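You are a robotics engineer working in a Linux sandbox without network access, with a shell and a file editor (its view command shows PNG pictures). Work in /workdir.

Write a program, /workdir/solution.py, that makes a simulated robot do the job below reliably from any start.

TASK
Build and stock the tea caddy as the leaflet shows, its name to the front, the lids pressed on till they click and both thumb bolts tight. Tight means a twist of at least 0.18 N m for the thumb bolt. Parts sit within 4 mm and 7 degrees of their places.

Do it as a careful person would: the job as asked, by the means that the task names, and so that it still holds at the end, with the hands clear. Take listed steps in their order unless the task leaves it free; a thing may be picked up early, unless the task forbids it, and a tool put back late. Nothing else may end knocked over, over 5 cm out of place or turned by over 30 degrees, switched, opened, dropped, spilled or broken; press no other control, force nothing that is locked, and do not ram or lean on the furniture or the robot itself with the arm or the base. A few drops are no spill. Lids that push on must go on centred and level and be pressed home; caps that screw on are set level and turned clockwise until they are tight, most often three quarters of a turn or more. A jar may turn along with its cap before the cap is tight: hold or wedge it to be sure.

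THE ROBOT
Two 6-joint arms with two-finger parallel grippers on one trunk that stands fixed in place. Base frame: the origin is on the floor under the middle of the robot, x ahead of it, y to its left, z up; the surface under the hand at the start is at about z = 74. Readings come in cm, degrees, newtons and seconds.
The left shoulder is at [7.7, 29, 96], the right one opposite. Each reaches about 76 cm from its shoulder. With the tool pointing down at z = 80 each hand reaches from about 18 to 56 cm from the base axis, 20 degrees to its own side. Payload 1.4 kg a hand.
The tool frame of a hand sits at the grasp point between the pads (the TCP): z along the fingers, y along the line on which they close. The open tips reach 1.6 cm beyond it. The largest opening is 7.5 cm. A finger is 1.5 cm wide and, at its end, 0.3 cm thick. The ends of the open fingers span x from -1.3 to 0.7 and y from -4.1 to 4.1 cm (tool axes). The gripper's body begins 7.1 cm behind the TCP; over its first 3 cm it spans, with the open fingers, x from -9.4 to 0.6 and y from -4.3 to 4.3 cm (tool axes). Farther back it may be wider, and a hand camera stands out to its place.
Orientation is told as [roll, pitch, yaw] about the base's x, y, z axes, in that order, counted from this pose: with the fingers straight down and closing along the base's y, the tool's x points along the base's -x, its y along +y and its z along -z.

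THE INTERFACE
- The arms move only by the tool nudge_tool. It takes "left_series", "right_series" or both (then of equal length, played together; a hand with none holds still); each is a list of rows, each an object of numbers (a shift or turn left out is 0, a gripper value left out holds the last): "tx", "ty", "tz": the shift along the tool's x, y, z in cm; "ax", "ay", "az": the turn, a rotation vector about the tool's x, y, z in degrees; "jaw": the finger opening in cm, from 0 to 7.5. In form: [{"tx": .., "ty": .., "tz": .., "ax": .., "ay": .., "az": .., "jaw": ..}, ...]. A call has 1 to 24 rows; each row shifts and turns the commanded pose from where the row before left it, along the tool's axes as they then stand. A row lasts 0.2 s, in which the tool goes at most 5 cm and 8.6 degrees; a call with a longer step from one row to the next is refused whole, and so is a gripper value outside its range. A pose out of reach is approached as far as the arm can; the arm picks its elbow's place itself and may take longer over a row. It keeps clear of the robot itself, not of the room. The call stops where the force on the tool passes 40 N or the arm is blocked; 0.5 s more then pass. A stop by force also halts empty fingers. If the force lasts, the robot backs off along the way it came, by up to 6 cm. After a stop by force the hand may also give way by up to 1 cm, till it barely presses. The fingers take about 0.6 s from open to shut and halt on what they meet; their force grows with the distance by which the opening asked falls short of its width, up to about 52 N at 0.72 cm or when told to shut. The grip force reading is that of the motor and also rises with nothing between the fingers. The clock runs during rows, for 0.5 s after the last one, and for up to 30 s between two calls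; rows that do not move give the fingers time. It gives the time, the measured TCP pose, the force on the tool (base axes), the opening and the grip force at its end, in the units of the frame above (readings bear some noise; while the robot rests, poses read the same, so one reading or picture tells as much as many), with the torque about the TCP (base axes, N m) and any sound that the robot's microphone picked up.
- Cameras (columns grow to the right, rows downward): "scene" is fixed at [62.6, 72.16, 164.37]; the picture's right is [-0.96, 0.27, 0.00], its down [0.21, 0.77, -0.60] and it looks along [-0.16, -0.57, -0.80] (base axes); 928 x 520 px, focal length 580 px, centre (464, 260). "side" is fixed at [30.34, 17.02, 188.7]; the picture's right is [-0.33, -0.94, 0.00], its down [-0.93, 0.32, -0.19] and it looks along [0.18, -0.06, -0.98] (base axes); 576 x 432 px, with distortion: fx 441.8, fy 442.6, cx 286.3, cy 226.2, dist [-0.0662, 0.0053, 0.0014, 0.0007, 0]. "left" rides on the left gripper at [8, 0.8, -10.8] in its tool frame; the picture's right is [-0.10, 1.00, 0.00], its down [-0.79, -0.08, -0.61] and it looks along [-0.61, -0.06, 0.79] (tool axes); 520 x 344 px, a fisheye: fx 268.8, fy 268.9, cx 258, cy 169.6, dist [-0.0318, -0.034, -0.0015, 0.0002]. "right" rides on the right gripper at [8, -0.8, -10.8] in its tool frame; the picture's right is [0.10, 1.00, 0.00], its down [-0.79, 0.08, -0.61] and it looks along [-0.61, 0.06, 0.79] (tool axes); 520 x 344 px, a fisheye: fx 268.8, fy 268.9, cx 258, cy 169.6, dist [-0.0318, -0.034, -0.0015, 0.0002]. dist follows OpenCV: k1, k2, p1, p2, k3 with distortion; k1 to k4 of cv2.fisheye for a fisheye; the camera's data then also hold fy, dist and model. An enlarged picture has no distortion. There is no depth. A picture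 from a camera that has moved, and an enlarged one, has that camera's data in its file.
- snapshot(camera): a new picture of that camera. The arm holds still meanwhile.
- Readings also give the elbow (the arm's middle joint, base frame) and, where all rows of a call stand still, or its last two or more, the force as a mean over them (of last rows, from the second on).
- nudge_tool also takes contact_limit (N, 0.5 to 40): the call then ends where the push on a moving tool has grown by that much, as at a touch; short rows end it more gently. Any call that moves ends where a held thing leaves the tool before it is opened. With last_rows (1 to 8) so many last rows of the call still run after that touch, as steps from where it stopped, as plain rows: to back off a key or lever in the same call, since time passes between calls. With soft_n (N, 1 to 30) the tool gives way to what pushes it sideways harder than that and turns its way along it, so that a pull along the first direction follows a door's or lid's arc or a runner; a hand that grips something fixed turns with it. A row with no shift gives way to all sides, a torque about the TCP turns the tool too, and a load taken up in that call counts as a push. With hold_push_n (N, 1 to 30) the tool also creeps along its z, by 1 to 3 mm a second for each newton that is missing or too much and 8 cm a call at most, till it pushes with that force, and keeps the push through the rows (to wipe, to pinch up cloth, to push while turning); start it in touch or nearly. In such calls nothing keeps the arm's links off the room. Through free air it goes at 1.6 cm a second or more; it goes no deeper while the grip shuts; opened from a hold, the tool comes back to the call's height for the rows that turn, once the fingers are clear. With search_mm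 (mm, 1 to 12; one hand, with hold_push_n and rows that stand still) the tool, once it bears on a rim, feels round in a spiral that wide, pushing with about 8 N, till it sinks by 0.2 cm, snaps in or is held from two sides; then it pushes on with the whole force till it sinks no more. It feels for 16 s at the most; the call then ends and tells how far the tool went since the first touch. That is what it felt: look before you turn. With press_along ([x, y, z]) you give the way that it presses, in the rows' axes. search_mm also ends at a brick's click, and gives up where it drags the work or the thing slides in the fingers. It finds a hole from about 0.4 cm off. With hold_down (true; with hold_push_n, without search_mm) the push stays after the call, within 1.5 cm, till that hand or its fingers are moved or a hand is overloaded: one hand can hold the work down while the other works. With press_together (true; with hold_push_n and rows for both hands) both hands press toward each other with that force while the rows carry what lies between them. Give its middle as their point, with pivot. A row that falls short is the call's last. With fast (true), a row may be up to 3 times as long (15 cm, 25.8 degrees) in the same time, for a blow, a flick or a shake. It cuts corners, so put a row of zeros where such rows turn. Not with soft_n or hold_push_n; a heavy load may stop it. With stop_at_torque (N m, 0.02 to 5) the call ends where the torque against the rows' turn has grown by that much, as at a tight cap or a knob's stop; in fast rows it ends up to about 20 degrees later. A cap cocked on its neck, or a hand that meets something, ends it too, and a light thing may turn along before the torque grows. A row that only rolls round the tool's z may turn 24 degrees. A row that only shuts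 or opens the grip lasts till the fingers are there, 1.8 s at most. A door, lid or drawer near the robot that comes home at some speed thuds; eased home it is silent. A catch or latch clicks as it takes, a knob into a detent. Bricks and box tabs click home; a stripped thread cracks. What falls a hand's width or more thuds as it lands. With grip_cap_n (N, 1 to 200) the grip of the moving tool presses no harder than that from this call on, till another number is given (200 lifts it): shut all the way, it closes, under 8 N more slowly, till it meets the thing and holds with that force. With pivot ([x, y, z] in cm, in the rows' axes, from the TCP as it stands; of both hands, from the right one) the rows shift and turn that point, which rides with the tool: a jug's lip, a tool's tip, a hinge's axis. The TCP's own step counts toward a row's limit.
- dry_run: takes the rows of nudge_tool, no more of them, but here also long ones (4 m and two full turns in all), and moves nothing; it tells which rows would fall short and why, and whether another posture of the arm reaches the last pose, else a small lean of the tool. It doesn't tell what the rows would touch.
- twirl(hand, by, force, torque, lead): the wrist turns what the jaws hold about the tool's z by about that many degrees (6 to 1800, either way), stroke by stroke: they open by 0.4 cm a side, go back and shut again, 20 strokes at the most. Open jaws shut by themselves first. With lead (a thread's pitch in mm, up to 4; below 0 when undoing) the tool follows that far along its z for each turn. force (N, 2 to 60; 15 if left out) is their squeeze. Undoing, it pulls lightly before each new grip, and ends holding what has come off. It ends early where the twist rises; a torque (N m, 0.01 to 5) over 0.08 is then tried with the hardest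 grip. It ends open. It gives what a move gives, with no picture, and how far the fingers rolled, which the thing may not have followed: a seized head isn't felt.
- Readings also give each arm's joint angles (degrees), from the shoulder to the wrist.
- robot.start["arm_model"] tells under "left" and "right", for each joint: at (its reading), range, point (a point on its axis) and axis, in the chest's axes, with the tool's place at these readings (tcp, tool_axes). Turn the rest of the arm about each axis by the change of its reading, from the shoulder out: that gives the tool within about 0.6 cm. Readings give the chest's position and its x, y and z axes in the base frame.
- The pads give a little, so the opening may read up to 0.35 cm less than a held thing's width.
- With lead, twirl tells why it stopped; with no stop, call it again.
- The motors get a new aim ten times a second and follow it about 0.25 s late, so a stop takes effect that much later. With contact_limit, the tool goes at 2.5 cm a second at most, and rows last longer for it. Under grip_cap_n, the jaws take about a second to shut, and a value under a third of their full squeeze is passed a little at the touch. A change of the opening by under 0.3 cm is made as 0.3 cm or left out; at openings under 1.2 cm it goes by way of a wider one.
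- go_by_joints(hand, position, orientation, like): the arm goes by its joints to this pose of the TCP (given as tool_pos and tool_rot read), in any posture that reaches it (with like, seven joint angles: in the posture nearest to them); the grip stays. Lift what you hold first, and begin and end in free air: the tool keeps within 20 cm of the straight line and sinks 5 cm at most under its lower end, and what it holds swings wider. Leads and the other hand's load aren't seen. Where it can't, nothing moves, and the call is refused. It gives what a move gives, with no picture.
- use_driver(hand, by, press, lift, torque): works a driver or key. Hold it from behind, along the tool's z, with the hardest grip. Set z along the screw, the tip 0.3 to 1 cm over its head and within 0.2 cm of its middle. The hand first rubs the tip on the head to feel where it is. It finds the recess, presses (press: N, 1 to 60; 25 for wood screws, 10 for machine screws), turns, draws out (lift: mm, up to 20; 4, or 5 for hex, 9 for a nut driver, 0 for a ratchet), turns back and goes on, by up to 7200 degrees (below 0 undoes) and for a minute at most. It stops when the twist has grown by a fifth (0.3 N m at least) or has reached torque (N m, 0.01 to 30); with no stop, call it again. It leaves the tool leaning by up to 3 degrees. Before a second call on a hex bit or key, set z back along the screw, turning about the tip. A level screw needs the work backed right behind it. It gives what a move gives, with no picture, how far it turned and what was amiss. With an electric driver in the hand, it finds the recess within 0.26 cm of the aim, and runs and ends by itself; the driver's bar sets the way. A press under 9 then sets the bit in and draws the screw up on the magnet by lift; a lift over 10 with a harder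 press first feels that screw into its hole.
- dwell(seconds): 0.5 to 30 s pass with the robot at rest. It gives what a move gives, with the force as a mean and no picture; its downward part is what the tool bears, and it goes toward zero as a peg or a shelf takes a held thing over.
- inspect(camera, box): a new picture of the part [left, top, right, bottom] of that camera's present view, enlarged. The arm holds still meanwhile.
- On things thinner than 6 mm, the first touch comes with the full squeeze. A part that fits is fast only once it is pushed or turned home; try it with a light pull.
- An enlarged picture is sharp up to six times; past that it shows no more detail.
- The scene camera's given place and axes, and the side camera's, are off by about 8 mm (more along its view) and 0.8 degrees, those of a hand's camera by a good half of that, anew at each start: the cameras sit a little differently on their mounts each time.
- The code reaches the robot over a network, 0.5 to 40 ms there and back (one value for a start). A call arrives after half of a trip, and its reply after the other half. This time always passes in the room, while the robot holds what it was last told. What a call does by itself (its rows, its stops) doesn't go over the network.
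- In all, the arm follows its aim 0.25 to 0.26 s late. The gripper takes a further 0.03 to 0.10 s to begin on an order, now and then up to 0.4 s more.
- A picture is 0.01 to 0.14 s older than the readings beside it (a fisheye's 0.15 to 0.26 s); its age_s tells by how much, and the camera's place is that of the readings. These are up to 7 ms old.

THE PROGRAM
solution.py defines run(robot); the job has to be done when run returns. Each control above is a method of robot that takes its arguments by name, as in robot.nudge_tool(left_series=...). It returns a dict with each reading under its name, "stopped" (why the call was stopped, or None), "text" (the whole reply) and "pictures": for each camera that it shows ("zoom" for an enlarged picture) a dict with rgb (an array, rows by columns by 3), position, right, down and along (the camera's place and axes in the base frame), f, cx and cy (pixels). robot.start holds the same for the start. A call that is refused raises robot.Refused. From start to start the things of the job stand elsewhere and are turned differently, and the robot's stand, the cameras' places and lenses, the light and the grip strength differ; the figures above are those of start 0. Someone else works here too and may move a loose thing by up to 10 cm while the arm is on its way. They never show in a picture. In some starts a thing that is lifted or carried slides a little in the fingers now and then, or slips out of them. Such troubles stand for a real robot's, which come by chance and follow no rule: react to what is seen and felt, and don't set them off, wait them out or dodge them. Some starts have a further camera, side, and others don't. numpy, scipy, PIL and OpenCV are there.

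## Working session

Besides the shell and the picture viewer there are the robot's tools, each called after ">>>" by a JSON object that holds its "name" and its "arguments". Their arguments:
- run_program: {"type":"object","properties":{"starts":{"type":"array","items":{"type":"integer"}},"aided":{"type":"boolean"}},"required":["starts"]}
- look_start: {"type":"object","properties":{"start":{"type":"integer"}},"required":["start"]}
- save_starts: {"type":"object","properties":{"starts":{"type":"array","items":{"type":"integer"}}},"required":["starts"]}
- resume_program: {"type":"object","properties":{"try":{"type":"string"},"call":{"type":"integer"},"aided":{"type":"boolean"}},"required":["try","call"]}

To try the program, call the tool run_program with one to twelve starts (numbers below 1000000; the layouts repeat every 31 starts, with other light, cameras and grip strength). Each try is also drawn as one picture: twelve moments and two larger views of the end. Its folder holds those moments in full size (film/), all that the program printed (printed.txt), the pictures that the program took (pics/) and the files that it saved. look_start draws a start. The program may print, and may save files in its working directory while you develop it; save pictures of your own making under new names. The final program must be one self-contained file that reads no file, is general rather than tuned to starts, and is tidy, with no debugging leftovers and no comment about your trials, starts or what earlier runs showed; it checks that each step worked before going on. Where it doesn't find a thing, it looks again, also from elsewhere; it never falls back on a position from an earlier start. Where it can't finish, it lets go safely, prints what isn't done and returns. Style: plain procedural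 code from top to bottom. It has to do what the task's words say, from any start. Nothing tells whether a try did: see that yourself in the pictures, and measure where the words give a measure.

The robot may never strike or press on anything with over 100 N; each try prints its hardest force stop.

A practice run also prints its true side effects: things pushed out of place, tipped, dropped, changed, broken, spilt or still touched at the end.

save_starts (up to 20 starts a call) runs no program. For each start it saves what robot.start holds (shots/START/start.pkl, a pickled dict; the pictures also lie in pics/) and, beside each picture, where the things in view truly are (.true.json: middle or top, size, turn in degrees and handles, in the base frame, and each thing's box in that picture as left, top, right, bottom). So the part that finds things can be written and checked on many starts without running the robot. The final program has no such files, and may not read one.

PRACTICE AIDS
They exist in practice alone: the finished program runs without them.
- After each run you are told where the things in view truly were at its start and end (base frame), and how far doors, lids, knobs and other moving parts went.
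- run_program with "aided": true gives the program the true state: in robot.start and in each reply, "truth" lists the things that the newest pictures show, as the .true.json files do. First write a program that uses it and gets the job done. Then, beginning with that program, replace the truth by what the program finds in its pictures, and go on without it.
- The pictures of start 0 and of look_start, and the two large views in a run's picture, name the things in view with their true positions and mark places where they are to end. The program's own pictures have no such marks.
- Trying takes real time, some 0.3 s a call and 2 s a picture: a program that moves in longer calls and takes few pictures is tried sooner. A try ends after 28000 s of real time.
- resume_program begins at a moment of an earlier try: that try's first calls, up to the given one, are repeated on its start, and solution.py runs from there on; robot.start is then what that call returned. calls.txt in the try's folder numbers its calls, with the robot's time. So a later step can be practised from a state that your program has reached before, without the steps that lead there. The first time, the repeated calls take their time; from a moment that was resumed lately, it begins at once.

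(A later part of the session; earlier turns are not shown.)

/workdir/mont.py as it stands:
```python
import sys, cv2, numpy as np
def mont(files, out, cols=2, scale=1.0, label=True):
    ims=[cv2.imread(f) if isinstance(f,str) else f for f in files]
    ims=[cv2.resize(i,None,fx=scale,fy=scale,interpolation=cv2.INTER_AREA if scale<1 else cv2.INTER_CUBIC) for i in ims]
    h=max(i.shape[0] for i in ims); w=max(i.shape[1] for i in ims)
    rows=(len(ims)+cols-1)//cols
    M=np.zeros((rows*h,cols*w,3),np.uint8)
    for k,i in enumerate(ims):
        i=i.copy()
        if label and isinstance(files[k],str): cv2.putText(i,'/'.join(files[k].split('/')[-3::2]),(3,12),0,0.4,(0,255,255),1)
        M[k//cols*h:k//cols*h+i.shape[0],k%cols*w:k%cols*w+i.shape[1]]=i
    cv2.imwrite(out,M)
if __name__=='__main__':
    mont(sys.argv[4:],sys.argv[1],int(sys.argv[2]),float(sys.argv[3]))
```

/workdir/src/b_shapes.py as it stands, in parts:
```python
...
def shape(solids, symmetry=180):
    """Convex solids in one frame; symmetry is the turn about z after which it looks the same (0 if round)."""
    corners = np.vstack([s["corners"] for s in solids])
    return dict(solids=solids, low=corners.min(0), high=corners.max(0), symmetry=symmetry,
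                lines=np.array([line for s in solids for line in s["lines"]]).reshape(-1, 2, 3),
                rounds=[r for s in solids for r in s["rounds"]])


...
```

```bash
cd /workdir; for s in 1 6; do echo == $s; awk '/MARK 17/{f=1} f' runs/018_start$s/log.txt | sed 's/dq \[[^]]*\] eq \[[^]]*\]//' | tr -s ' ' | cut -c1-190 | head -60; done
```

```text
== 1
153/216 MARK 17 real 405
153/216 PLAN bolt 3.0 left [-41. 65. -0.] [ 0. -0. 13.52] direct 1s
154/223 drive l 21 True e [-0.2 -0.05 0.38] F [-3. 2. -1.] o 4.98
155/223 register ['left'] False 0.00 of 0
155/223 look#31 bolt 0.73 le0.73/34 d [ 0.02 -0. 0.02 0.16 0.41 0. ] at [38.8 11.09 0.42 0.16 0.41 -9.99] 
156/225 drive l 6 True e [-0.03 0.05 -0.04] F [ 1. -1. 1.] o 4.98
157/225 register ['left'] False 0.00 of 0
157/225 look#32 bolt 0.75 le0.75/121 d [-0. -0.01 0.04 0.09 0.04 0. ] at [38.77 10.96 0.46 0.25 0.44 -9.37] 
158/226 drive l 1 True e [-0. 0.02 0. ] F [ 1. -2. 0.] o 4.98
159/227 drive l 3 True e [-0. 0.15 0.11] F [ 0. -1. 2.] o 4.98
160/228 drive l 1 True e [-0.01 0.12 -0.11] F [-1. 0. 1.] o 4.98
162/234 drive l 16 True e [-0.04 0.25 -0.75] F [-3. 3. -3.] o 2.56
163/234 look#33 bolt 0.85 le0.85/63 d [-0.32 -0.55 -0.13 -2.05 1.18 0. ] at [37.93 10.27 10.65 -2.44 2.12 -9.33] 
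165/241 drive l 28 True e [-0.03 -0.26 -0.22] F [ 1. 1. -2.] o 2.56
167/241 register ['left'] False 0.00 of 0
167/241 look#34 bolt 0.85 x3 le0.85/63 d [-0.09 -0.14 -0.01 -0.49 0.28 0. ] at [-13.54 -0.15 16.36 -1.53 0.42 89.38] 
168/241 register ['left'] False 0.00 of 0
168/241 look#35 tray 0.00 x2 le0.00/0 d [0. 0. 0. 0. 0. 0.] at [0. 0. 0. 0. 0. 0.] 
172/241 register ['left'] False 0.00 of 0
172/241 find tray True [46.82 19.97] [46.77 19.95]
172/241 find black tea True [62.3 55.1] [61.23 54.27]
172/241 find green tea True [27.13 59.47] [26.43 59.16]
172/241 find lid True [25.72 49.61] [25.05 49.34]
173/250 drive l 18 True e [ 0.01 0.34 -0.9 ] F [-0. 0. -1.] o 2.56
176/250 register ['left'] False 0.97 of 4
176/250 look#36 bolt 0.84 le0.70/62 ri0.92/99 sc0.84/97 d [ 0.54 0.87 0.01 2.81 -1.66 -0.01] at [ -13.39 -0.94 15.68 3.04 0.08 -149.65] 
177/250 register ['left'] False 0.97 of 4
177/250 look#37 tray 0.00 x2 le0.00/0 d [0. 0. 0. 0. 0. 0.] at [ 0. 0. 0. 0. 0. -0.] 
181/250 register ['left'] False 0.97 of 4
181/250 find tray True [46.78 19.92] [46.78 19.93]
182/257 drive l 9 True e [0.1 0.04 0.04] F [-0. 2. -1.] o 2.56
185/257 register ['left'] False 0.92 of 4
185/257 look#38 bolt 0.79 le0.71/62 ri0.91/98 sc0.73/98 d [-0.04 -0.11 -0. 0. -0.11 0. ] at [ -14.33 -0.06 16.64 0.17 -0.35 -149.87] 
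186/257 register ['left'] False 0.92 of 4
186/257 look#39 tray 0.00 x2 le0.00/0 d [0. 0. 0. 0. 0. 0.] at [ 0. 0. 0. 0. 0. -0.] 
190/257 register ['left'] False 0.92 of 4
190/257 find tray True [46.77 19.93] [46.78 19.93]
190/257 MARK 18 real 505
== 6
158/248 MARK 17 real 476
158/248 PLAN bolt 1.9 right [-14. 50. 0.] [-0. -0. 13.61] direct 1s
159/255 drive l 21 True e [-0.15 0.03 0.14] F [ 2. -0. 1.] o 7.46
161/260 drive r 19 True e [-0.25 0.02 -0.37] F [-0. -1. 0.] o 4.98
162/260 look#28 bolt 0.94 ri0.94/68 d [ 0. -0. 0.01 -0.06 0.1 -0. ] at [ 43.17 4.78 0.41 -0.06 0.1 -178.12] 
163/262 drive r 5 True e [0.14 0.11 0. ] F [0. 0. 1.] o 4.98
164/262 look#29 bolt 0.91 ri0.91/104 d [ 0. 0. 0.03 -0.22 0.08 -0. ] at [ 43.19 4.75 0.44 -0.28 0.18 -177.79] 
165/263 drive r 1 True e [ 0.09 0.05 -0.02] F [0. 1. 2.] o 4.98
166/264 drive r 3 True e [0.03 0. 0.12] F [-1. 0. 1.] o 4.98
168/270 drive r 16 True e [-0.43 0.25 -0.22] F [-0. -0. -2.] o 2.56
169/270 look#30 bolt 0.89 ri0.89/56 d [-0.23 -0.19 0.04 -1.27 0.95 0.03] at [ 43.12 4.33 11.28 -1.06 0.86 -177.56] 
171/278 drive r 31 True e [ 0. -0.39 -1.27] F [3. 3. 1.] o 2.56
174/278 register ['scene'] True 0.55 of 437
174/278 look#31 bolt 0.65 x3 ri0.60/55 le0.68/101 d [ 0.02 0.08 -0. 1.92 -0.43 0.02] at [ -13.17 -0.21 15.2 4.35 -0.52 -104.92] 
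175/278 look#32 tray 0.00 x2 ri0.00/0 d [-0. -0. 0. -0. 0. 0.] at [ 0. 0. 0. 0. 0. -0.] 
179/278 find tray True [42.12 3.3 ] [42.09 3.24]
180/287 drive r 18 True e [-0.31 -0.05 -0.01] F [ 1. 1. -0.] o 2.56
182/287 look#33 bolt 0.60 ri0.51/57 sc0.65/110 d [ 0.02 0.08 0.01 0.02 -0.01 0. ] at [-14.13 0.47 16.56 -0.42 -0.26 44.87] 
183/287 look#34 tray 0.70 ri0.70/69 d [ 0.04 -0.01 0. 0. 0. -0.01] at [0. 0. 0. 0. 0. 0.] 
184/290 drive r 2 True e [ 0.2 -0.03 -0.21] F [-0. 1. -1.] o 2.56
185/291 drive r 1 True e [0.03 0.04 0.44] F [ 1. -0. -2.] o 2.56
186/292 drive r 1 True e [ 0.08 -0.01 -0.31] F [ 0. -0. 0.] o 2.56
187/292 drive r 1 True e [-0.12 0.05 0.03] F [ 1. -1. -1.] o 2.56
188/294 drive r 1 True e [-0.07 0.05 0.03] F [ 1. -0. -0.] o 2.56
189/294 drive r 1 True e [0.04 0.06 0.1 ] F [1. 0. 1.] o 2.56
191/294 look#35 bolt 0.51 x4 ri0.58/56 d [-0.01 -0. -0.02 -0.02 0.03 -0. ] at [-14.06 -0.05 14.87 -0.3 -0.06 45.06] 
192/297 drive r 1 True e [ 0.09 0.02 -0.4 ] F [-2. -1. -2.] o 2.56
193/298 drive r 1 True e [-0.03 0.02 -0.05] F [ 1. 0. -1.] o 2.56
194/299 drive r 1 True e [ 0.14 -0.04 0.02] F [1. 1. 0.] o 2.56
195/300 drive r 1 True e [-0.05 0.04 0.55] F [ 1. 1. -1.] o 2.56
196/300 drive r 1 True e [ 0.02 0.03 -0.34] F [ 0. -0. -0.] o 2.56
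197/301 drive r 1 True e [-0.02 -0.03 0.15] F [ 0. -1. -1.] o 2.56
199/301 look#36 bolt 0.53 x4 ri0.59/55 d [-0. 0.03 -0.03 0.21 -0.01 0. ] at [-14.24 -0.04 14.91 -0.13 0.14 44.88] 
200/304 drive r 4 T True e [ 0.06 -0.02 -0.36] F [-0. 1. 0.] o 2.56
201/309 drive r 22 T True e [ 0.12 -0.11 -0.18] F [-1. -1. 3.] o 2.56
203/312 drive r 4 True e [0.47 0.16 0.59] F [-0. 0. -1.] o 3.15
204/312 look#37 bolt 0.54 x2 ri0.34/34 d [ 0.04 0.12 -0.35 -2.31 0.33 -0. ] at [-14.26 0.11 2.45 -2.31 0.33 44.99] 
204/312 MARK 18 real 595
204/312 PLAN bolt 1.9 right [-44. 50. 0.] [-0. 0. 13.61] direct 0s
205/318 drive r 20 True e [ 0.2 -0.01 -0.04] F [-2. 0. -2.] o 4.96
206/318 look#38 bolt 0.97 ri0.97/41 d [-0. -0. 0.01 0.03 -0.04 0. ] at [-37.19 -4.51 0.41 0.03 -0.04 1.42] 
207/320 drive r 6 True e [ 0.03 -0.01 0.05] F [0. 0. 1.] o 4.96
208/320 look#39 bolt 0.74 ri0.74/86 d [ 0. -0. 0.03 -0.11 0.13 0. ] at [-37.22 -4.51 0.44 -0.08 0.09 1.7 ] 
209/321 drive r 1 True e [0.01 0.01 0.12] F [0. 0. 0.] o 4.96
210/322 drive r 3 True e [ 0.1 0.04 -0.05] F [-0. 1. 1.] o 4.96
212/324 TEXT nudge_tool stopped in row 6 (right hand): the held thing left the tool; the commanded pose is now the measured one
212/326 drive r 16 False e [ 0.13 0.13 -6.91] F [ 0. 0. -2.] o 0.0
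```

```bash
cd /workdir; ls runs/018_start6/ov | grep -E "^03[0-7]" | tr '\n' ' '; python3 - <<'E'
from mont import mont
import cv2
def L(f,s):
    i=cv2.imread(f); return cv2.resize(i,(int(i.shape[1]*s/i.shape[0]),s))
a='runs/018_start1/ov/'; b='runs/018_start6/ov/'
import numpy as np
r1=np.hstack([L(a+f,500) for f in ('038_0.jpg','038_1.jpg','038_2.jpg')]); r2=np.hstack([L(b+f,500) for f in ('033_0.jpg','033_1.jpg','037_0.jpg')])
w=max(r1.shape[1],r2.shape[1]); cv2.imwrite('tmp/a.png',np.vstack([np.pad(r,((0,0),(0,w-r.shape[1]),(0,0))) for r in (r1,r2)]))
E
```

```text
030_0.jpg 031_0.jpg 031_1.jpg 032_0.jpg 033_0.jpg 033_1.jpg 034_0.jpg 035_0.jpg 036_0.jpg 037_0.jpg 
```

View /workdir/tmp/a.png

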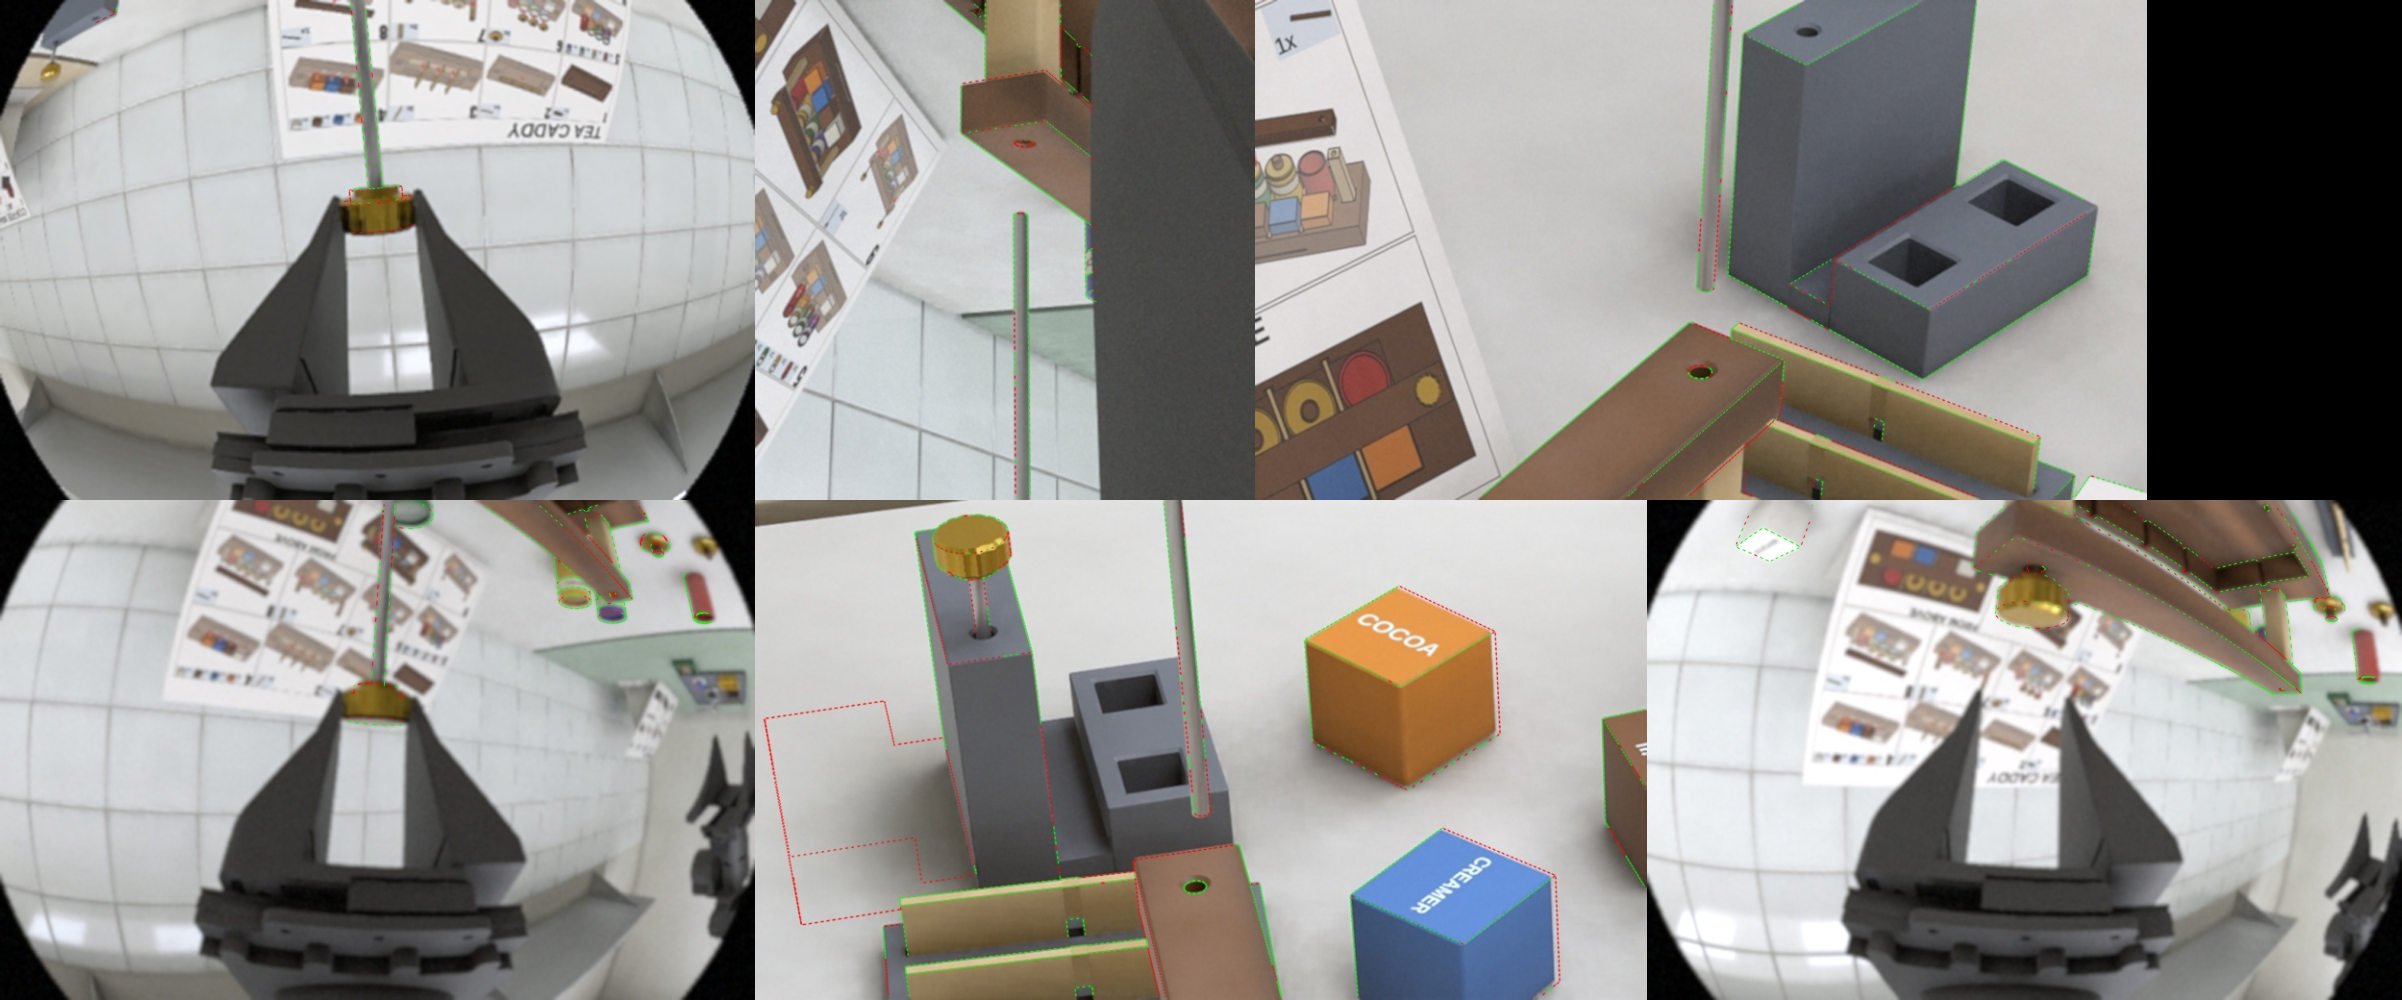

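```bash
cd /workdir; grep -E "find|PLAN|TEXT|MARK|register.*False" runs/018_start6/log.txt | cut -c1-150 | tr -s ' ' | head -40; grep -E "look" runs/018_start6/log.txt | head -27 | tr -s ' '| cut -c1-170
```

```text
12/35 find green tea True [54.38 0.5 ] [55.57 0.38]
16/45 find bar False [21.18 -6.84] 
20/54 find bar False [21.15 -6.85] 
24/62 find bar False [21.18 -6.86] 
28/72 find bar True [21.17 -6.82] [21.35 -6.85]
28/72 MARK survey real 121
28/72 PLAN post 1.9 right [ 1. 40. 0.] [0. 0. 8.32] direct 0s
74/126 TEXT nudge_tool the right tool went since the first touch: [-0.05, 0.04, -0.14]
92/157 TEXT nudge_tool the right tool went since the first touch: [-0.06, -0.08, -0.95] | stopped in row 3 (right hand): it sank and bears again, or
99/168 MARK 15 real 323
99/168 PLAN post 0.5 right [ 2. 10. -0.] [ 0. -0. 8.16] direct 0s
126/203 MARK 16 real 390
126/203 PLAN bar 1.4 left [-95. 15. -6.] [-0. -0.81 1.72] direct 2s
128/210 find stand True [ 40.98 -37.13] [ 51.94 -36.94]
128/210 find green tea True [55.65 0.56] [55.77 0.62]
158/248 MARK 17 real 476
158/248 PLAN bolt 1.9 right [-14. 50. 0.] [-0. -0. 13.61] direct 1s
179/278 find tray True [42.12 3.3 ] [42.09 3.24]
204/312 MARK 18 real 595
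204/312 PLAN bolt 1.9 right [-44. 50. 0.] [-0. 0. 13.61] direct 0s
212/324 TEXT nudge_tool stopped in row 6 (right hand): the held thing left the tool; the commanded pose is now the measured one
32/82 look#1 post 0.89 ri0.89/184 d [-0. 0. -0.01 -0.02 -0.08 0. ] at [43.23 -0.84 0.39 -0.02 -0.08 1.98] true [43.1 -0.6 0.4] yaw 2 tilt 0
34/84 look#2 post 0.82 ri0.82/212 d [-0.01 0.02 -0.01 -0.09 0.04 -0.04] at [43.26 -0.81 0.38 -0.12 -0.05 1.99] true [43.1 -0.6 0.4] yaw 2 tilt 0
39/90 look#3 post 0.79 ri0.79/51 d [-0.05 -0.05 -0.02 -0.94 0.32 -0.04] at [43.3 -0.73 4.4 -0.66 -0.07 1.93] true [43.1 -0.7 4.3] yaw 2 tilt 0
44/100 look#4 post 0.71 x3 ri0.85/50 sc0.64/105 d [-0.06 0.11 -0.16 -0.76 0.48 -0.33] at [-14.09 0.01 6.01 -1.32 -0.08 89.46] true [-14. 0. 5.9] yaw 90 tilt 0
45/100 look#5 tray 0.88 ri0.88/63 d [-0.18 0.02 0. -0. -0. 0.06] at [ 0. 0. 0. 0. 0. -0.] 
54/108 look#6 post 0.62 ri0.77/47 le0.48/83 sc0.66/103 d [ 0. -0.02 0.04 0.24 0.04 -0.04] at [-14.47 -0.06 4.74 0.24 -0.11 90.22] true [-14.4 -0.1 4.7] yaw 91 tilt 1
63/116 look#7 post 0.69 ri0.79/46 le0.60/75 sc0.71/101 d [ 0. -0.07 0.02 -0.45 0.02 -0.04] at [-14.06 -0.09 4.29 -0.59 -0.09 89.96] true [-14. -0.1 4.2] yaw 91 tilt 1
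72/123 look#8 post 0.68 ri0.68/48 le0.60/79 sc0.74/102 d [ 0.03 -0. 0.02 -0.12 -0.13 -0.07] at [-14.3 -0.06 4.5 -0.05 -0.19 90.02] true [-14.3 -0.1 4.5] yaw 91 tilt 2
77/144 look#9 post 0.74 ri0.80/46 le0.65/67 sc0.78/74 d [ 0.02 -0.45 0.26 -0.91 -0.17 0.03] at [-14.28 -0.02 4.02 0.91 -0.02 89.11] true [-14.2 0. 3.8] yaw 90 tilt 1
81/146 look#10 post 0.63 ri0.75/48 le0.60/71 sc0.59/95 d [-0.02 0.08 -0.07 0.34 0.09 0.11] at [-14.26 -0. 4.03 0.32 0.46 89.69] true [-14.3 0. 3.8] yaw 91 tilt 0
90/154 look#11 post 0.64 ri0.82/46 le0.56/68 sc0.61/93 d [-0. 0.02 0.01 0.05 -0.02 0.05] at [-14.23 -0.02 4.03 -0.07 -0.2 90.28] true [-14.3 0. 3.8] yaw 91 tilt 0
95/162 look#12 post 0.66 ri0.82/40 le0.68/47 sc0.58/83 d [-0.01 0.17 0.05 1.52 -0.02 0.06] at [-14.41 -0.08 3.13 2.02 0.01 90.03] true [-14.2 -0.1 2.8] yaw 91 tilt 0
99/168 look#13 post 0.85 ri0.85/52 d [-0.02 0.04 -0. 0.74 -0. 0.28] at [-14.24 -0.02 2.8 0.74 -0.01 90.28] true [-14.3 -0.1 2.8] yaw 91 tilt 0
102/175 look#14 post 0.94 ri0.94/163 d [-0. -0.01 -0.01 0.13 -0.08 -0. ] at [37.64 -0.99 0.39 0.13 -0.08 1.96] true [37.5 -0.8 0.4] yaw 2 tilt 0
104/178 look#15 post 0.91 ri0.91/164 d [-0. -0. -0.02 0.1 0.02 -0.02] at [37.66 -0.98 0.38 0.23 -0.07 1.91] true [37.5 -0.8 0.4] yaw 2 tilt 0
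109/184 look#16 post 0.52 x2 ri0.53/50 d [-0.01 0.18 -0.05 0.44 0.07 -0.05] at [37.65 -0.9 4.48 0.44 0.01 2.01] true [37.5 -0.9 4.6] yaw 2 tilt 0
112/188 look#17 post 0.77 ri0.70/45 sc0.87/28 d [ 0.03 -0.09 0.13 0.2 -0.15 -0.03] at [14.4 -0.13 6.07 0.39 -0.36 -0.38] true [14.3 -0.1 6. ] yaw 0 tilt 0
113/188 look#18 tray 0.82 ri0.82/186 d [ 0.04 0.02 0. 0. 0. -0.04] at [ 0. 0. 0. 0. 0. -0.] 
121/196 look#19 post 0.79 ri0.69/46 sc0.93/36 d [ 0.01 -0.01 0.01 0.01 -0.07 -0.09] at [14.13 -0.05 4.54 -0.08 -0.08 0.01] true [14.1 0.1 4.5] yaw 1 tilt 1
126/203 look#20 post 0.98 ri0.98/46 d [ 0.03 0.05 -0.06 0.43 -0.03 0.01] at [14.23 0.05 2.74 0.43 -0.03 0. ] true [14.2 -0. 2.8] yaw 0 tilt 0
133/219 look#21 bar 0.56 x3 le0.60/109 ri0.53/155 d [-0.02 -0.11 0. 0. 0. 0.11] at [ 10.24 -20.57 -0. -0. -0. 174.21] 
136/223 look#22 bar 0.49 x4 le0.49/118 d [ 0.11 -0.02 0. 0. 0. -0.16] at [ 10.14 -20.55 -0. -0. -0. 174.06] 
142/230 look#23 bar 0.44 x6 le0.42/51 d [-0.09 -0.03 -0.16 0.01 -0.24 0.23] at [ 10.09 -19.97 1.04 6.14 -0.31 174.39] true [ 10.2 -19.8 1.1] yaw -5 tilt 4
144/236 look#24 bar 0.93 le0.93/19 d [ 0.02 0.01 -0.1 -0.01 0.04 -0.08] at [ 0.04 0. 14.49 0.43 -0.21 -179.89] true [ 0.3 -0. 14.6] yaw 1 tilt 1
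145/236 look#25 tray 0.89 le0.89/80 d [-0.11 -0. 0. -0. 0. -0.08] at [ 0. 0. 0. 0. 0. -0.] 
152/243 look#26 bar 0.98 le0.98/25 d [ 0.01 0. 0.01 0. -0.18 -0.02] at [ 0.1 0.01 13.1 -0.22 -0.18 179.94] true [ 0.2 -0. 13.2] yaw 0 tilt 2
158/248 look#27 bar 0.71 le0.65/54 si0.73/133 d [-0.03 0.02 -0.58 0.04 -0.14 -0.11] at [ 0.03 -0.02 11.82 0.04 -0.14 179.89] true [ 0. 0. 11.8] yaw 0 tilt 0
```

```bash
cd /workdir; cat > row.py <<'E'
import sys,cv2,numpy as np,glob
def L(f,s):
    i=cv2.imread(f); i=cv2.resize(i,(int(i.shape[1]*s/i.shape[0]),s),interpolation=cv2.INTER_AREA); cv2.putText(i,f.split('start')[-1][:-4],(3,14),0,.5,(0,255,255),1); return i
H=int(sys.argv[1]); fs=[f for a in sys.argv[2:] for f in sorted(glob.glob(a))]; rows=[[]]
for f in fs:
    i=L(f,H)
    if sum(x.shape[1] for x in rows[-1])+i.shape[1]>2000: rows.append([])
    rows[-1].append(i)
rows=[np.hstack(r) for r in rows]; w=max(r.shape[1] for r in rows)
cv2.imwrite('tmp/a.png',np.vstack([np.pad(r,((0,0),(0,w-r.shape[1]),(0,0))) for r in rows]))
E
python3 row.py 430 'runs/018_start6/ov/02[1234]_*.jpg' runs/018_start6/ov/016_0.jpg
```

```text
(no output)
```

View /workdir/tmp/a.png

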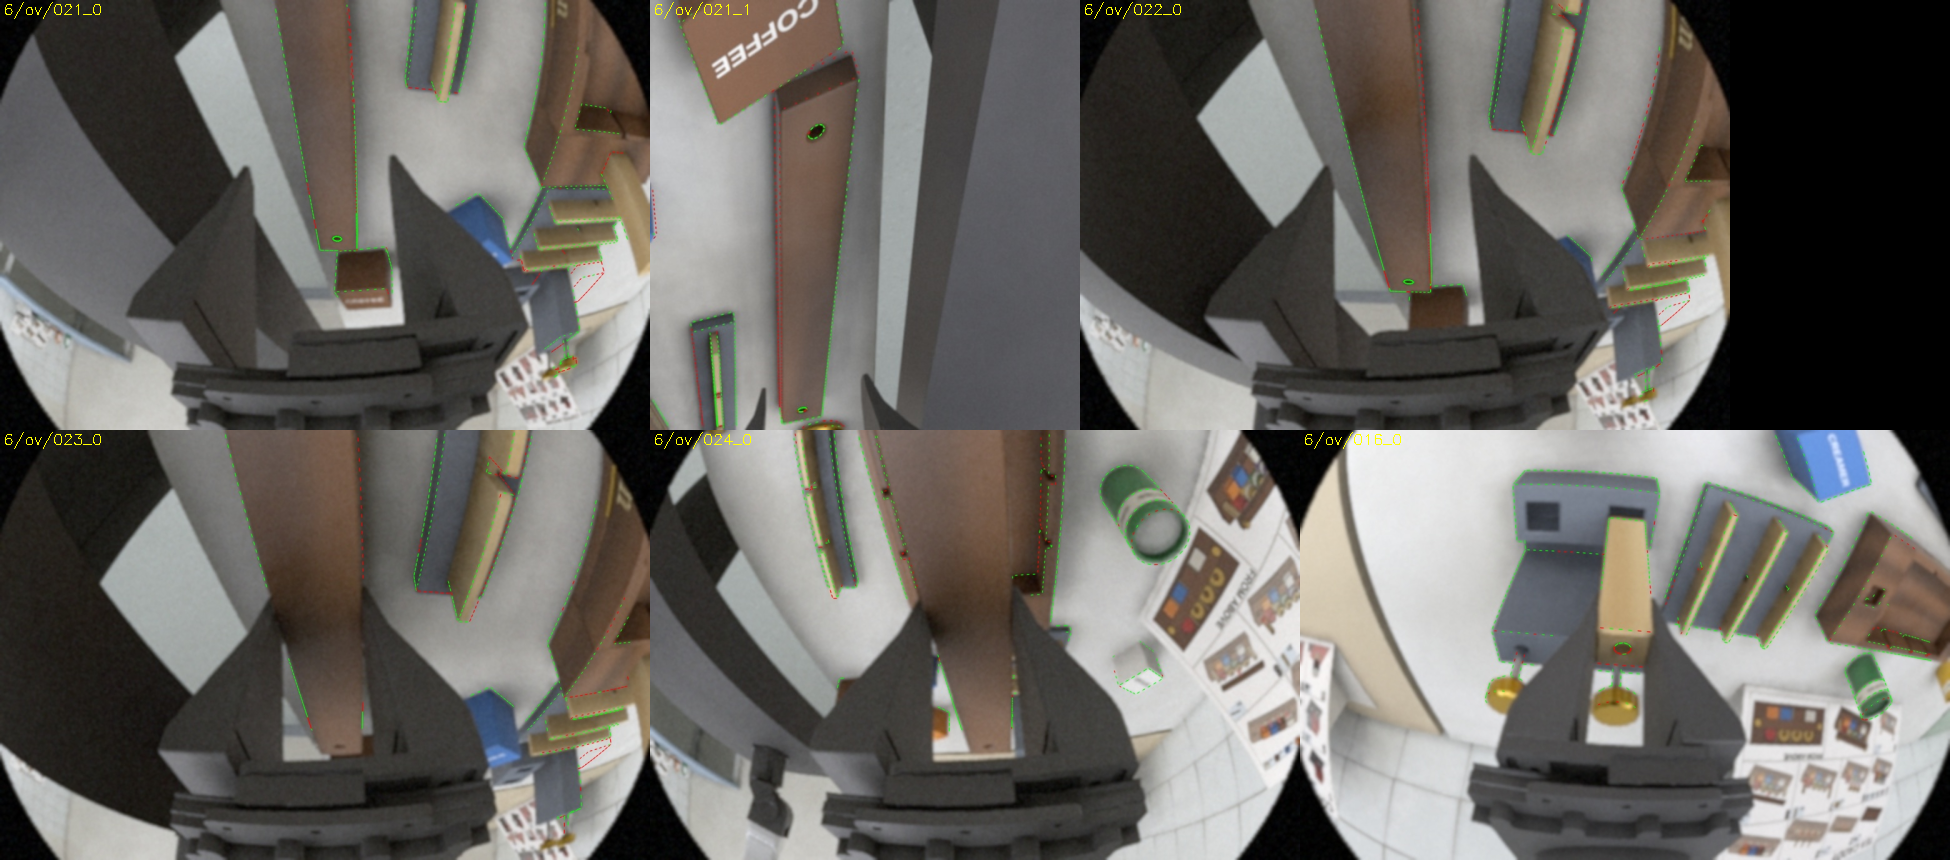

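```bash
cd /workdir; for s in 5 8; do echo == $s;  grep -E "find|PLAN|TEXT|MARK|look.*bolt|look.*bar" runs/018_start$s/log.txt | tr -s ' ' | sed 's/ d \[[^]]*\]//' | cut -c1-150 | awk '/PLAN bar/{f=1} f'; done; grep -h -c "TEXT" runs/018_start*/log.txt
```

```text
== 5
124/178 PLAN bar 1.4 left [-88. 10. -6.] [-0. -0.8 1.68] direct 2s
130/191 look#22 bar 0.59 le0.68/113 ri0.63/135 si0.47/136 at [ 0.96 -21.56 0. 0. 0. -174.08] 
133/194 look#23 bar 0.62 le0.62/134 ri0.63/109 at [ 1.16 -21.56 0. 0. 0. -174.1 ] 
139/200 look#24 bar 0.66 x4 le0.66/53 at [ 1.18 -21.11 1.41 6.23 -0.24 -174.23] true [ 0.92 -20.9 1.3 ] yaw 6 tilt 4
142/207 look#25 bar 0.75 le0.95/21 ri0.71/109 at [ -0.11 0.03 14.53 0.85 0.33 179.95] true [ 0. 0. 14.6] yaw 0 tilt 1
150/214 look#27 bar 0.98 le0.98/18 at [ 0.09 0.21 13.15 -0.49 -0.13 -179.97] true [ 0.08 0.21 13.2 ] yaw 0 tilt 2
155/218 look#28 bar 0.98 le0.98/24 at [ 0.06 0.01 13.05 -0.01 0. 179.97] true [ 0.1 0.01 13.1 ] yaw 0 tilt 2
161/224 look#29 bar 0.72 le0.92/52 ri0.60/120 at [ -0.05 -0.06 11.81 0.3 -0.18 -179.79] true [ 0. 0. 11.8] yaw 0 tilt 0
161/224 MARK 17 real 450
161/224 PLAN bolt 1.8 right [-5. 55. -0.] [ 0. -0. 13.59] direct 0s
165/235 look#30 bolt 0.95 ri0.95/55 at [35.82 19.49 0.41 0.12 0.14 0.3 ] 
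167/237 look#31 bolt 0.83 ri0.83/125 at [35.84 19.49 0.43 0.32 0.09 0.83] 
173/246 look#32 bolt 0.83 ri0.83/59 at [36. 18.94 11.09 -0.96 -0.51 1.07] 
178/254 look#33 bolt 0.75 x3 ri0.77/58 sc0.74/93 at [-13.93 0.42 16.14 0.33 -0.78 59.77] 
183/254 find tray True [43.44 3.28] [43.43 3.34]
183/254 find camomile True [60.06 29.84] [59.99 29.82]
187/263 look#35 bolt 0.78 x3 ri0.67/58 si0.94/41 at [ -13.81 -0.13 16.68 -0.9 0.05 -179.48] 
195/269 look#37 bolt 0.75 x3 ri0.61/58 si0.95/39 at [-14.31 -0.15 14.78 0.16 0.02 179.75] 
199/272 look#38 bolt 0.75 x3 ri0.62/60 si0.93/40 at [-14.22 -0.05 14.79 0.16 0.03 179.94] 
204/283 look#39 bolt 0.65 ri0.65/23 at [-14.23 0.09 2.32 2.31 0.52 180. ] 
204/283 MARK 18 real 567
204/283 PLAN bolt 1.8 right [-20. 55. 0.] [-0. 0. 13.59] direct 0s
206/288 look#40 bolt 0.98 ri0.98/31 at [-42.18 -19.32 0.4 0.17 -0.07 179.7 ] 
208/290 look#41 bolt 0.90 ri0.90/96 at [-42.17 -19.29 0.43 0.45 -0.15 179.56] 
213/299 look#42 bolt 0.85 ri0.85/59 at [-42.06 -18.41 11.04 -1.68 0.85 179.44] 
218/306 look#43 bolt 0.63 ri0.80/60 le0.47/103 sc0.70/91 at [ 13.84 -0.27 15.87 -1.17 -0.73 -105.03] 
223/306 find tray True [43.42 3.3 ] [43.42 3.36]
223/306 find camomile True [60.05 29.86] [60. 29.84]
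227/314 look#45 bolt 0.68 ri0.78/60 le0.56/106 sc0.76/87 at [ 14.05 0.06 16.17 -0.58 0.08 -105.19] 
232/314 find tray True [43.43 3.32] [43.42 3.37]
232/314 find camomile True [60.05 29.87] [59.99 29.85]
236/321 look#47 bolt 0.63 ri0.81/60 le0.49/104 sc0.68/86 at [ 14.27 0.12 16.49 -0. 0.14 -104.89] 
241/321 find tray True [43.44 3.33] [43.42 3.38]
241/321 find camomile True [60.05 29.86] [60. 29.85]
241/321 MARK 19 real 656
== 8
112/176 PLAN bar 1.6 left [-86. 25. -0.] [-0. 0. 1.53] direct 3s
117/190 look#22 bar 0.85 le0.89/88 ri0.80/185 at [ 1.4 -19.02 -0. -0. -0. -177.1 ] 
120/192 look#23 bar 0.83 le0.84/86 ri0.82/145 at [ 1.36 -19.05 -0. -0. -0. -177.01] 
127/200 look#24 bar 0.72 x4 le0.72/61 at [ 1.27 -19.34 1.28 0.43 -0.26 -176.89] true [ 1.4 -19.2 1.3] yaw 3 tilt 0
130/206 look#25 bar 0.79 le0.88/45 ri0.76/169 at [ -0. -0.34 14.41 2.17 -0.4 179.83] true [ 0.1 -0.3 14.4] yaw 0 tilt 1
139/213 look#27 bar 0.68 le0.82/35 ri0.65/169 at [ 0.23 0.27 13.14 -0.14 0.1 179.77] true [ 0.2 0.2 13.1] yaw 0 tilt 2
147/220 look#28 bar 0.68 le0.81/33 ri0.66/162 at [ -0.02 -0.06 12.86 0.24 -0.3 179.96] true [-0.1 -0.1 12.8] yaw 0 tilt 2
154/226 look#29 bar 0.64 x3 le0.83/40 sc0.58/115 at [ -0.04 -0.05 11.96 0.81 -0.94 -179.9 ] true [ 0. 0. 11.8] yaw 0 tilt 0
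154/226 MARK 17 real 420
154/226 PLAN bolt 2.3 right [-10. 65. 0.] [-0. 0. 13.52] direct 0s
158/239 look#30 bolt 0.90 ri0.90/51 at [41.6 10.08 0.41 0.09 -0.17 4.73] 
160/241 look#31 bolt 0.84 ri0.84/137 at [41.64 10.14 0.46 0.23 -0.04 4.49] 
165/249 look#32 bolt 0.86 ri0.86/63 at [41.66 8.94 10.83 -2.9 0.67 4.37] 
170/257 look#33 bolt 0.81 ri0.83/61 le0.67/97 sc1.00/65 at [-14.55 0.31 16.47 2.11 -1.24 60.42] 
175/257 find tray True [52.49 5.91] [52.47 5.96]
179/265 look#35 bolt 0.74 x3 ri0.78/62 sc0.62/22 at [ -14.32 0.42 16.15 -0.59 0.15 -134.97] 
186/270 look#37 bolt 0.78 x3 ri0.77/61 sc0.78/20 at [ -14.14 -0.21 14.88 0.62 -0.21 -135.21] 
191/274 look#38 bolt 0.76 x3 ri0.76/62 at [ -14.24 0.03 14.83 0.02 -0.11 -134.95] 
196/284 look#39 bolt 0.54 x2 ri0.59/24 at [ -14.24 0.02 2.4 1.36 0.44 -135. ] 
196/284 MARK 18 real 534
200/284 find tray True [52.47 6.02] [52.63 6.02]
200/284 PLAN bolt 2.3 right [ 5. 65. 0.] [-0. -0. 13.52] direct 0s
202/291 look#40 bolt 0.96 ri0.96/18 at [ -35.98 -9.45 0.41 0.17 0.16 -176.41] 
204/294 look#41 bolt 0.85 ri0.90/99 at [ -35.97 -9.42 0.47 0.18 0.17 -176.04] 
209/301 look#42 bolt 0.85 ri0.85/62 at [ -36.02 -8.37 10.85 -2.73 -0.07 -176.03] 
214/308 look#43 bolt 0.80 ri0.81/61 sc0.94/67 le0.70/96 at [ 14.43 -0.47 16.14 1.9 -0.37 -135.11] 
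219/308 find tray True [52.59 5.99] [52.57 6.02]
223/314 look#45 bolt 0.80 ri0.81/61 sc1.00/71 le0.64/95 at [ 14.36 -0.24 17.29 1.05 -0.12 -134.86] 
228/314 find tray True [52.57 6.03] [52.57 6.02]
232/321 look#47 bolt 0.82 ri0.81/61 sc0.99/73 le0.69/97 at [ 14.08 -0.05 16.77 0.01 -0.14 -135.12] 
237/321 find tray True [52.57 5.99] [52.58 6.02]
237/321 MARK 19 real 619
0
1
3
0
```

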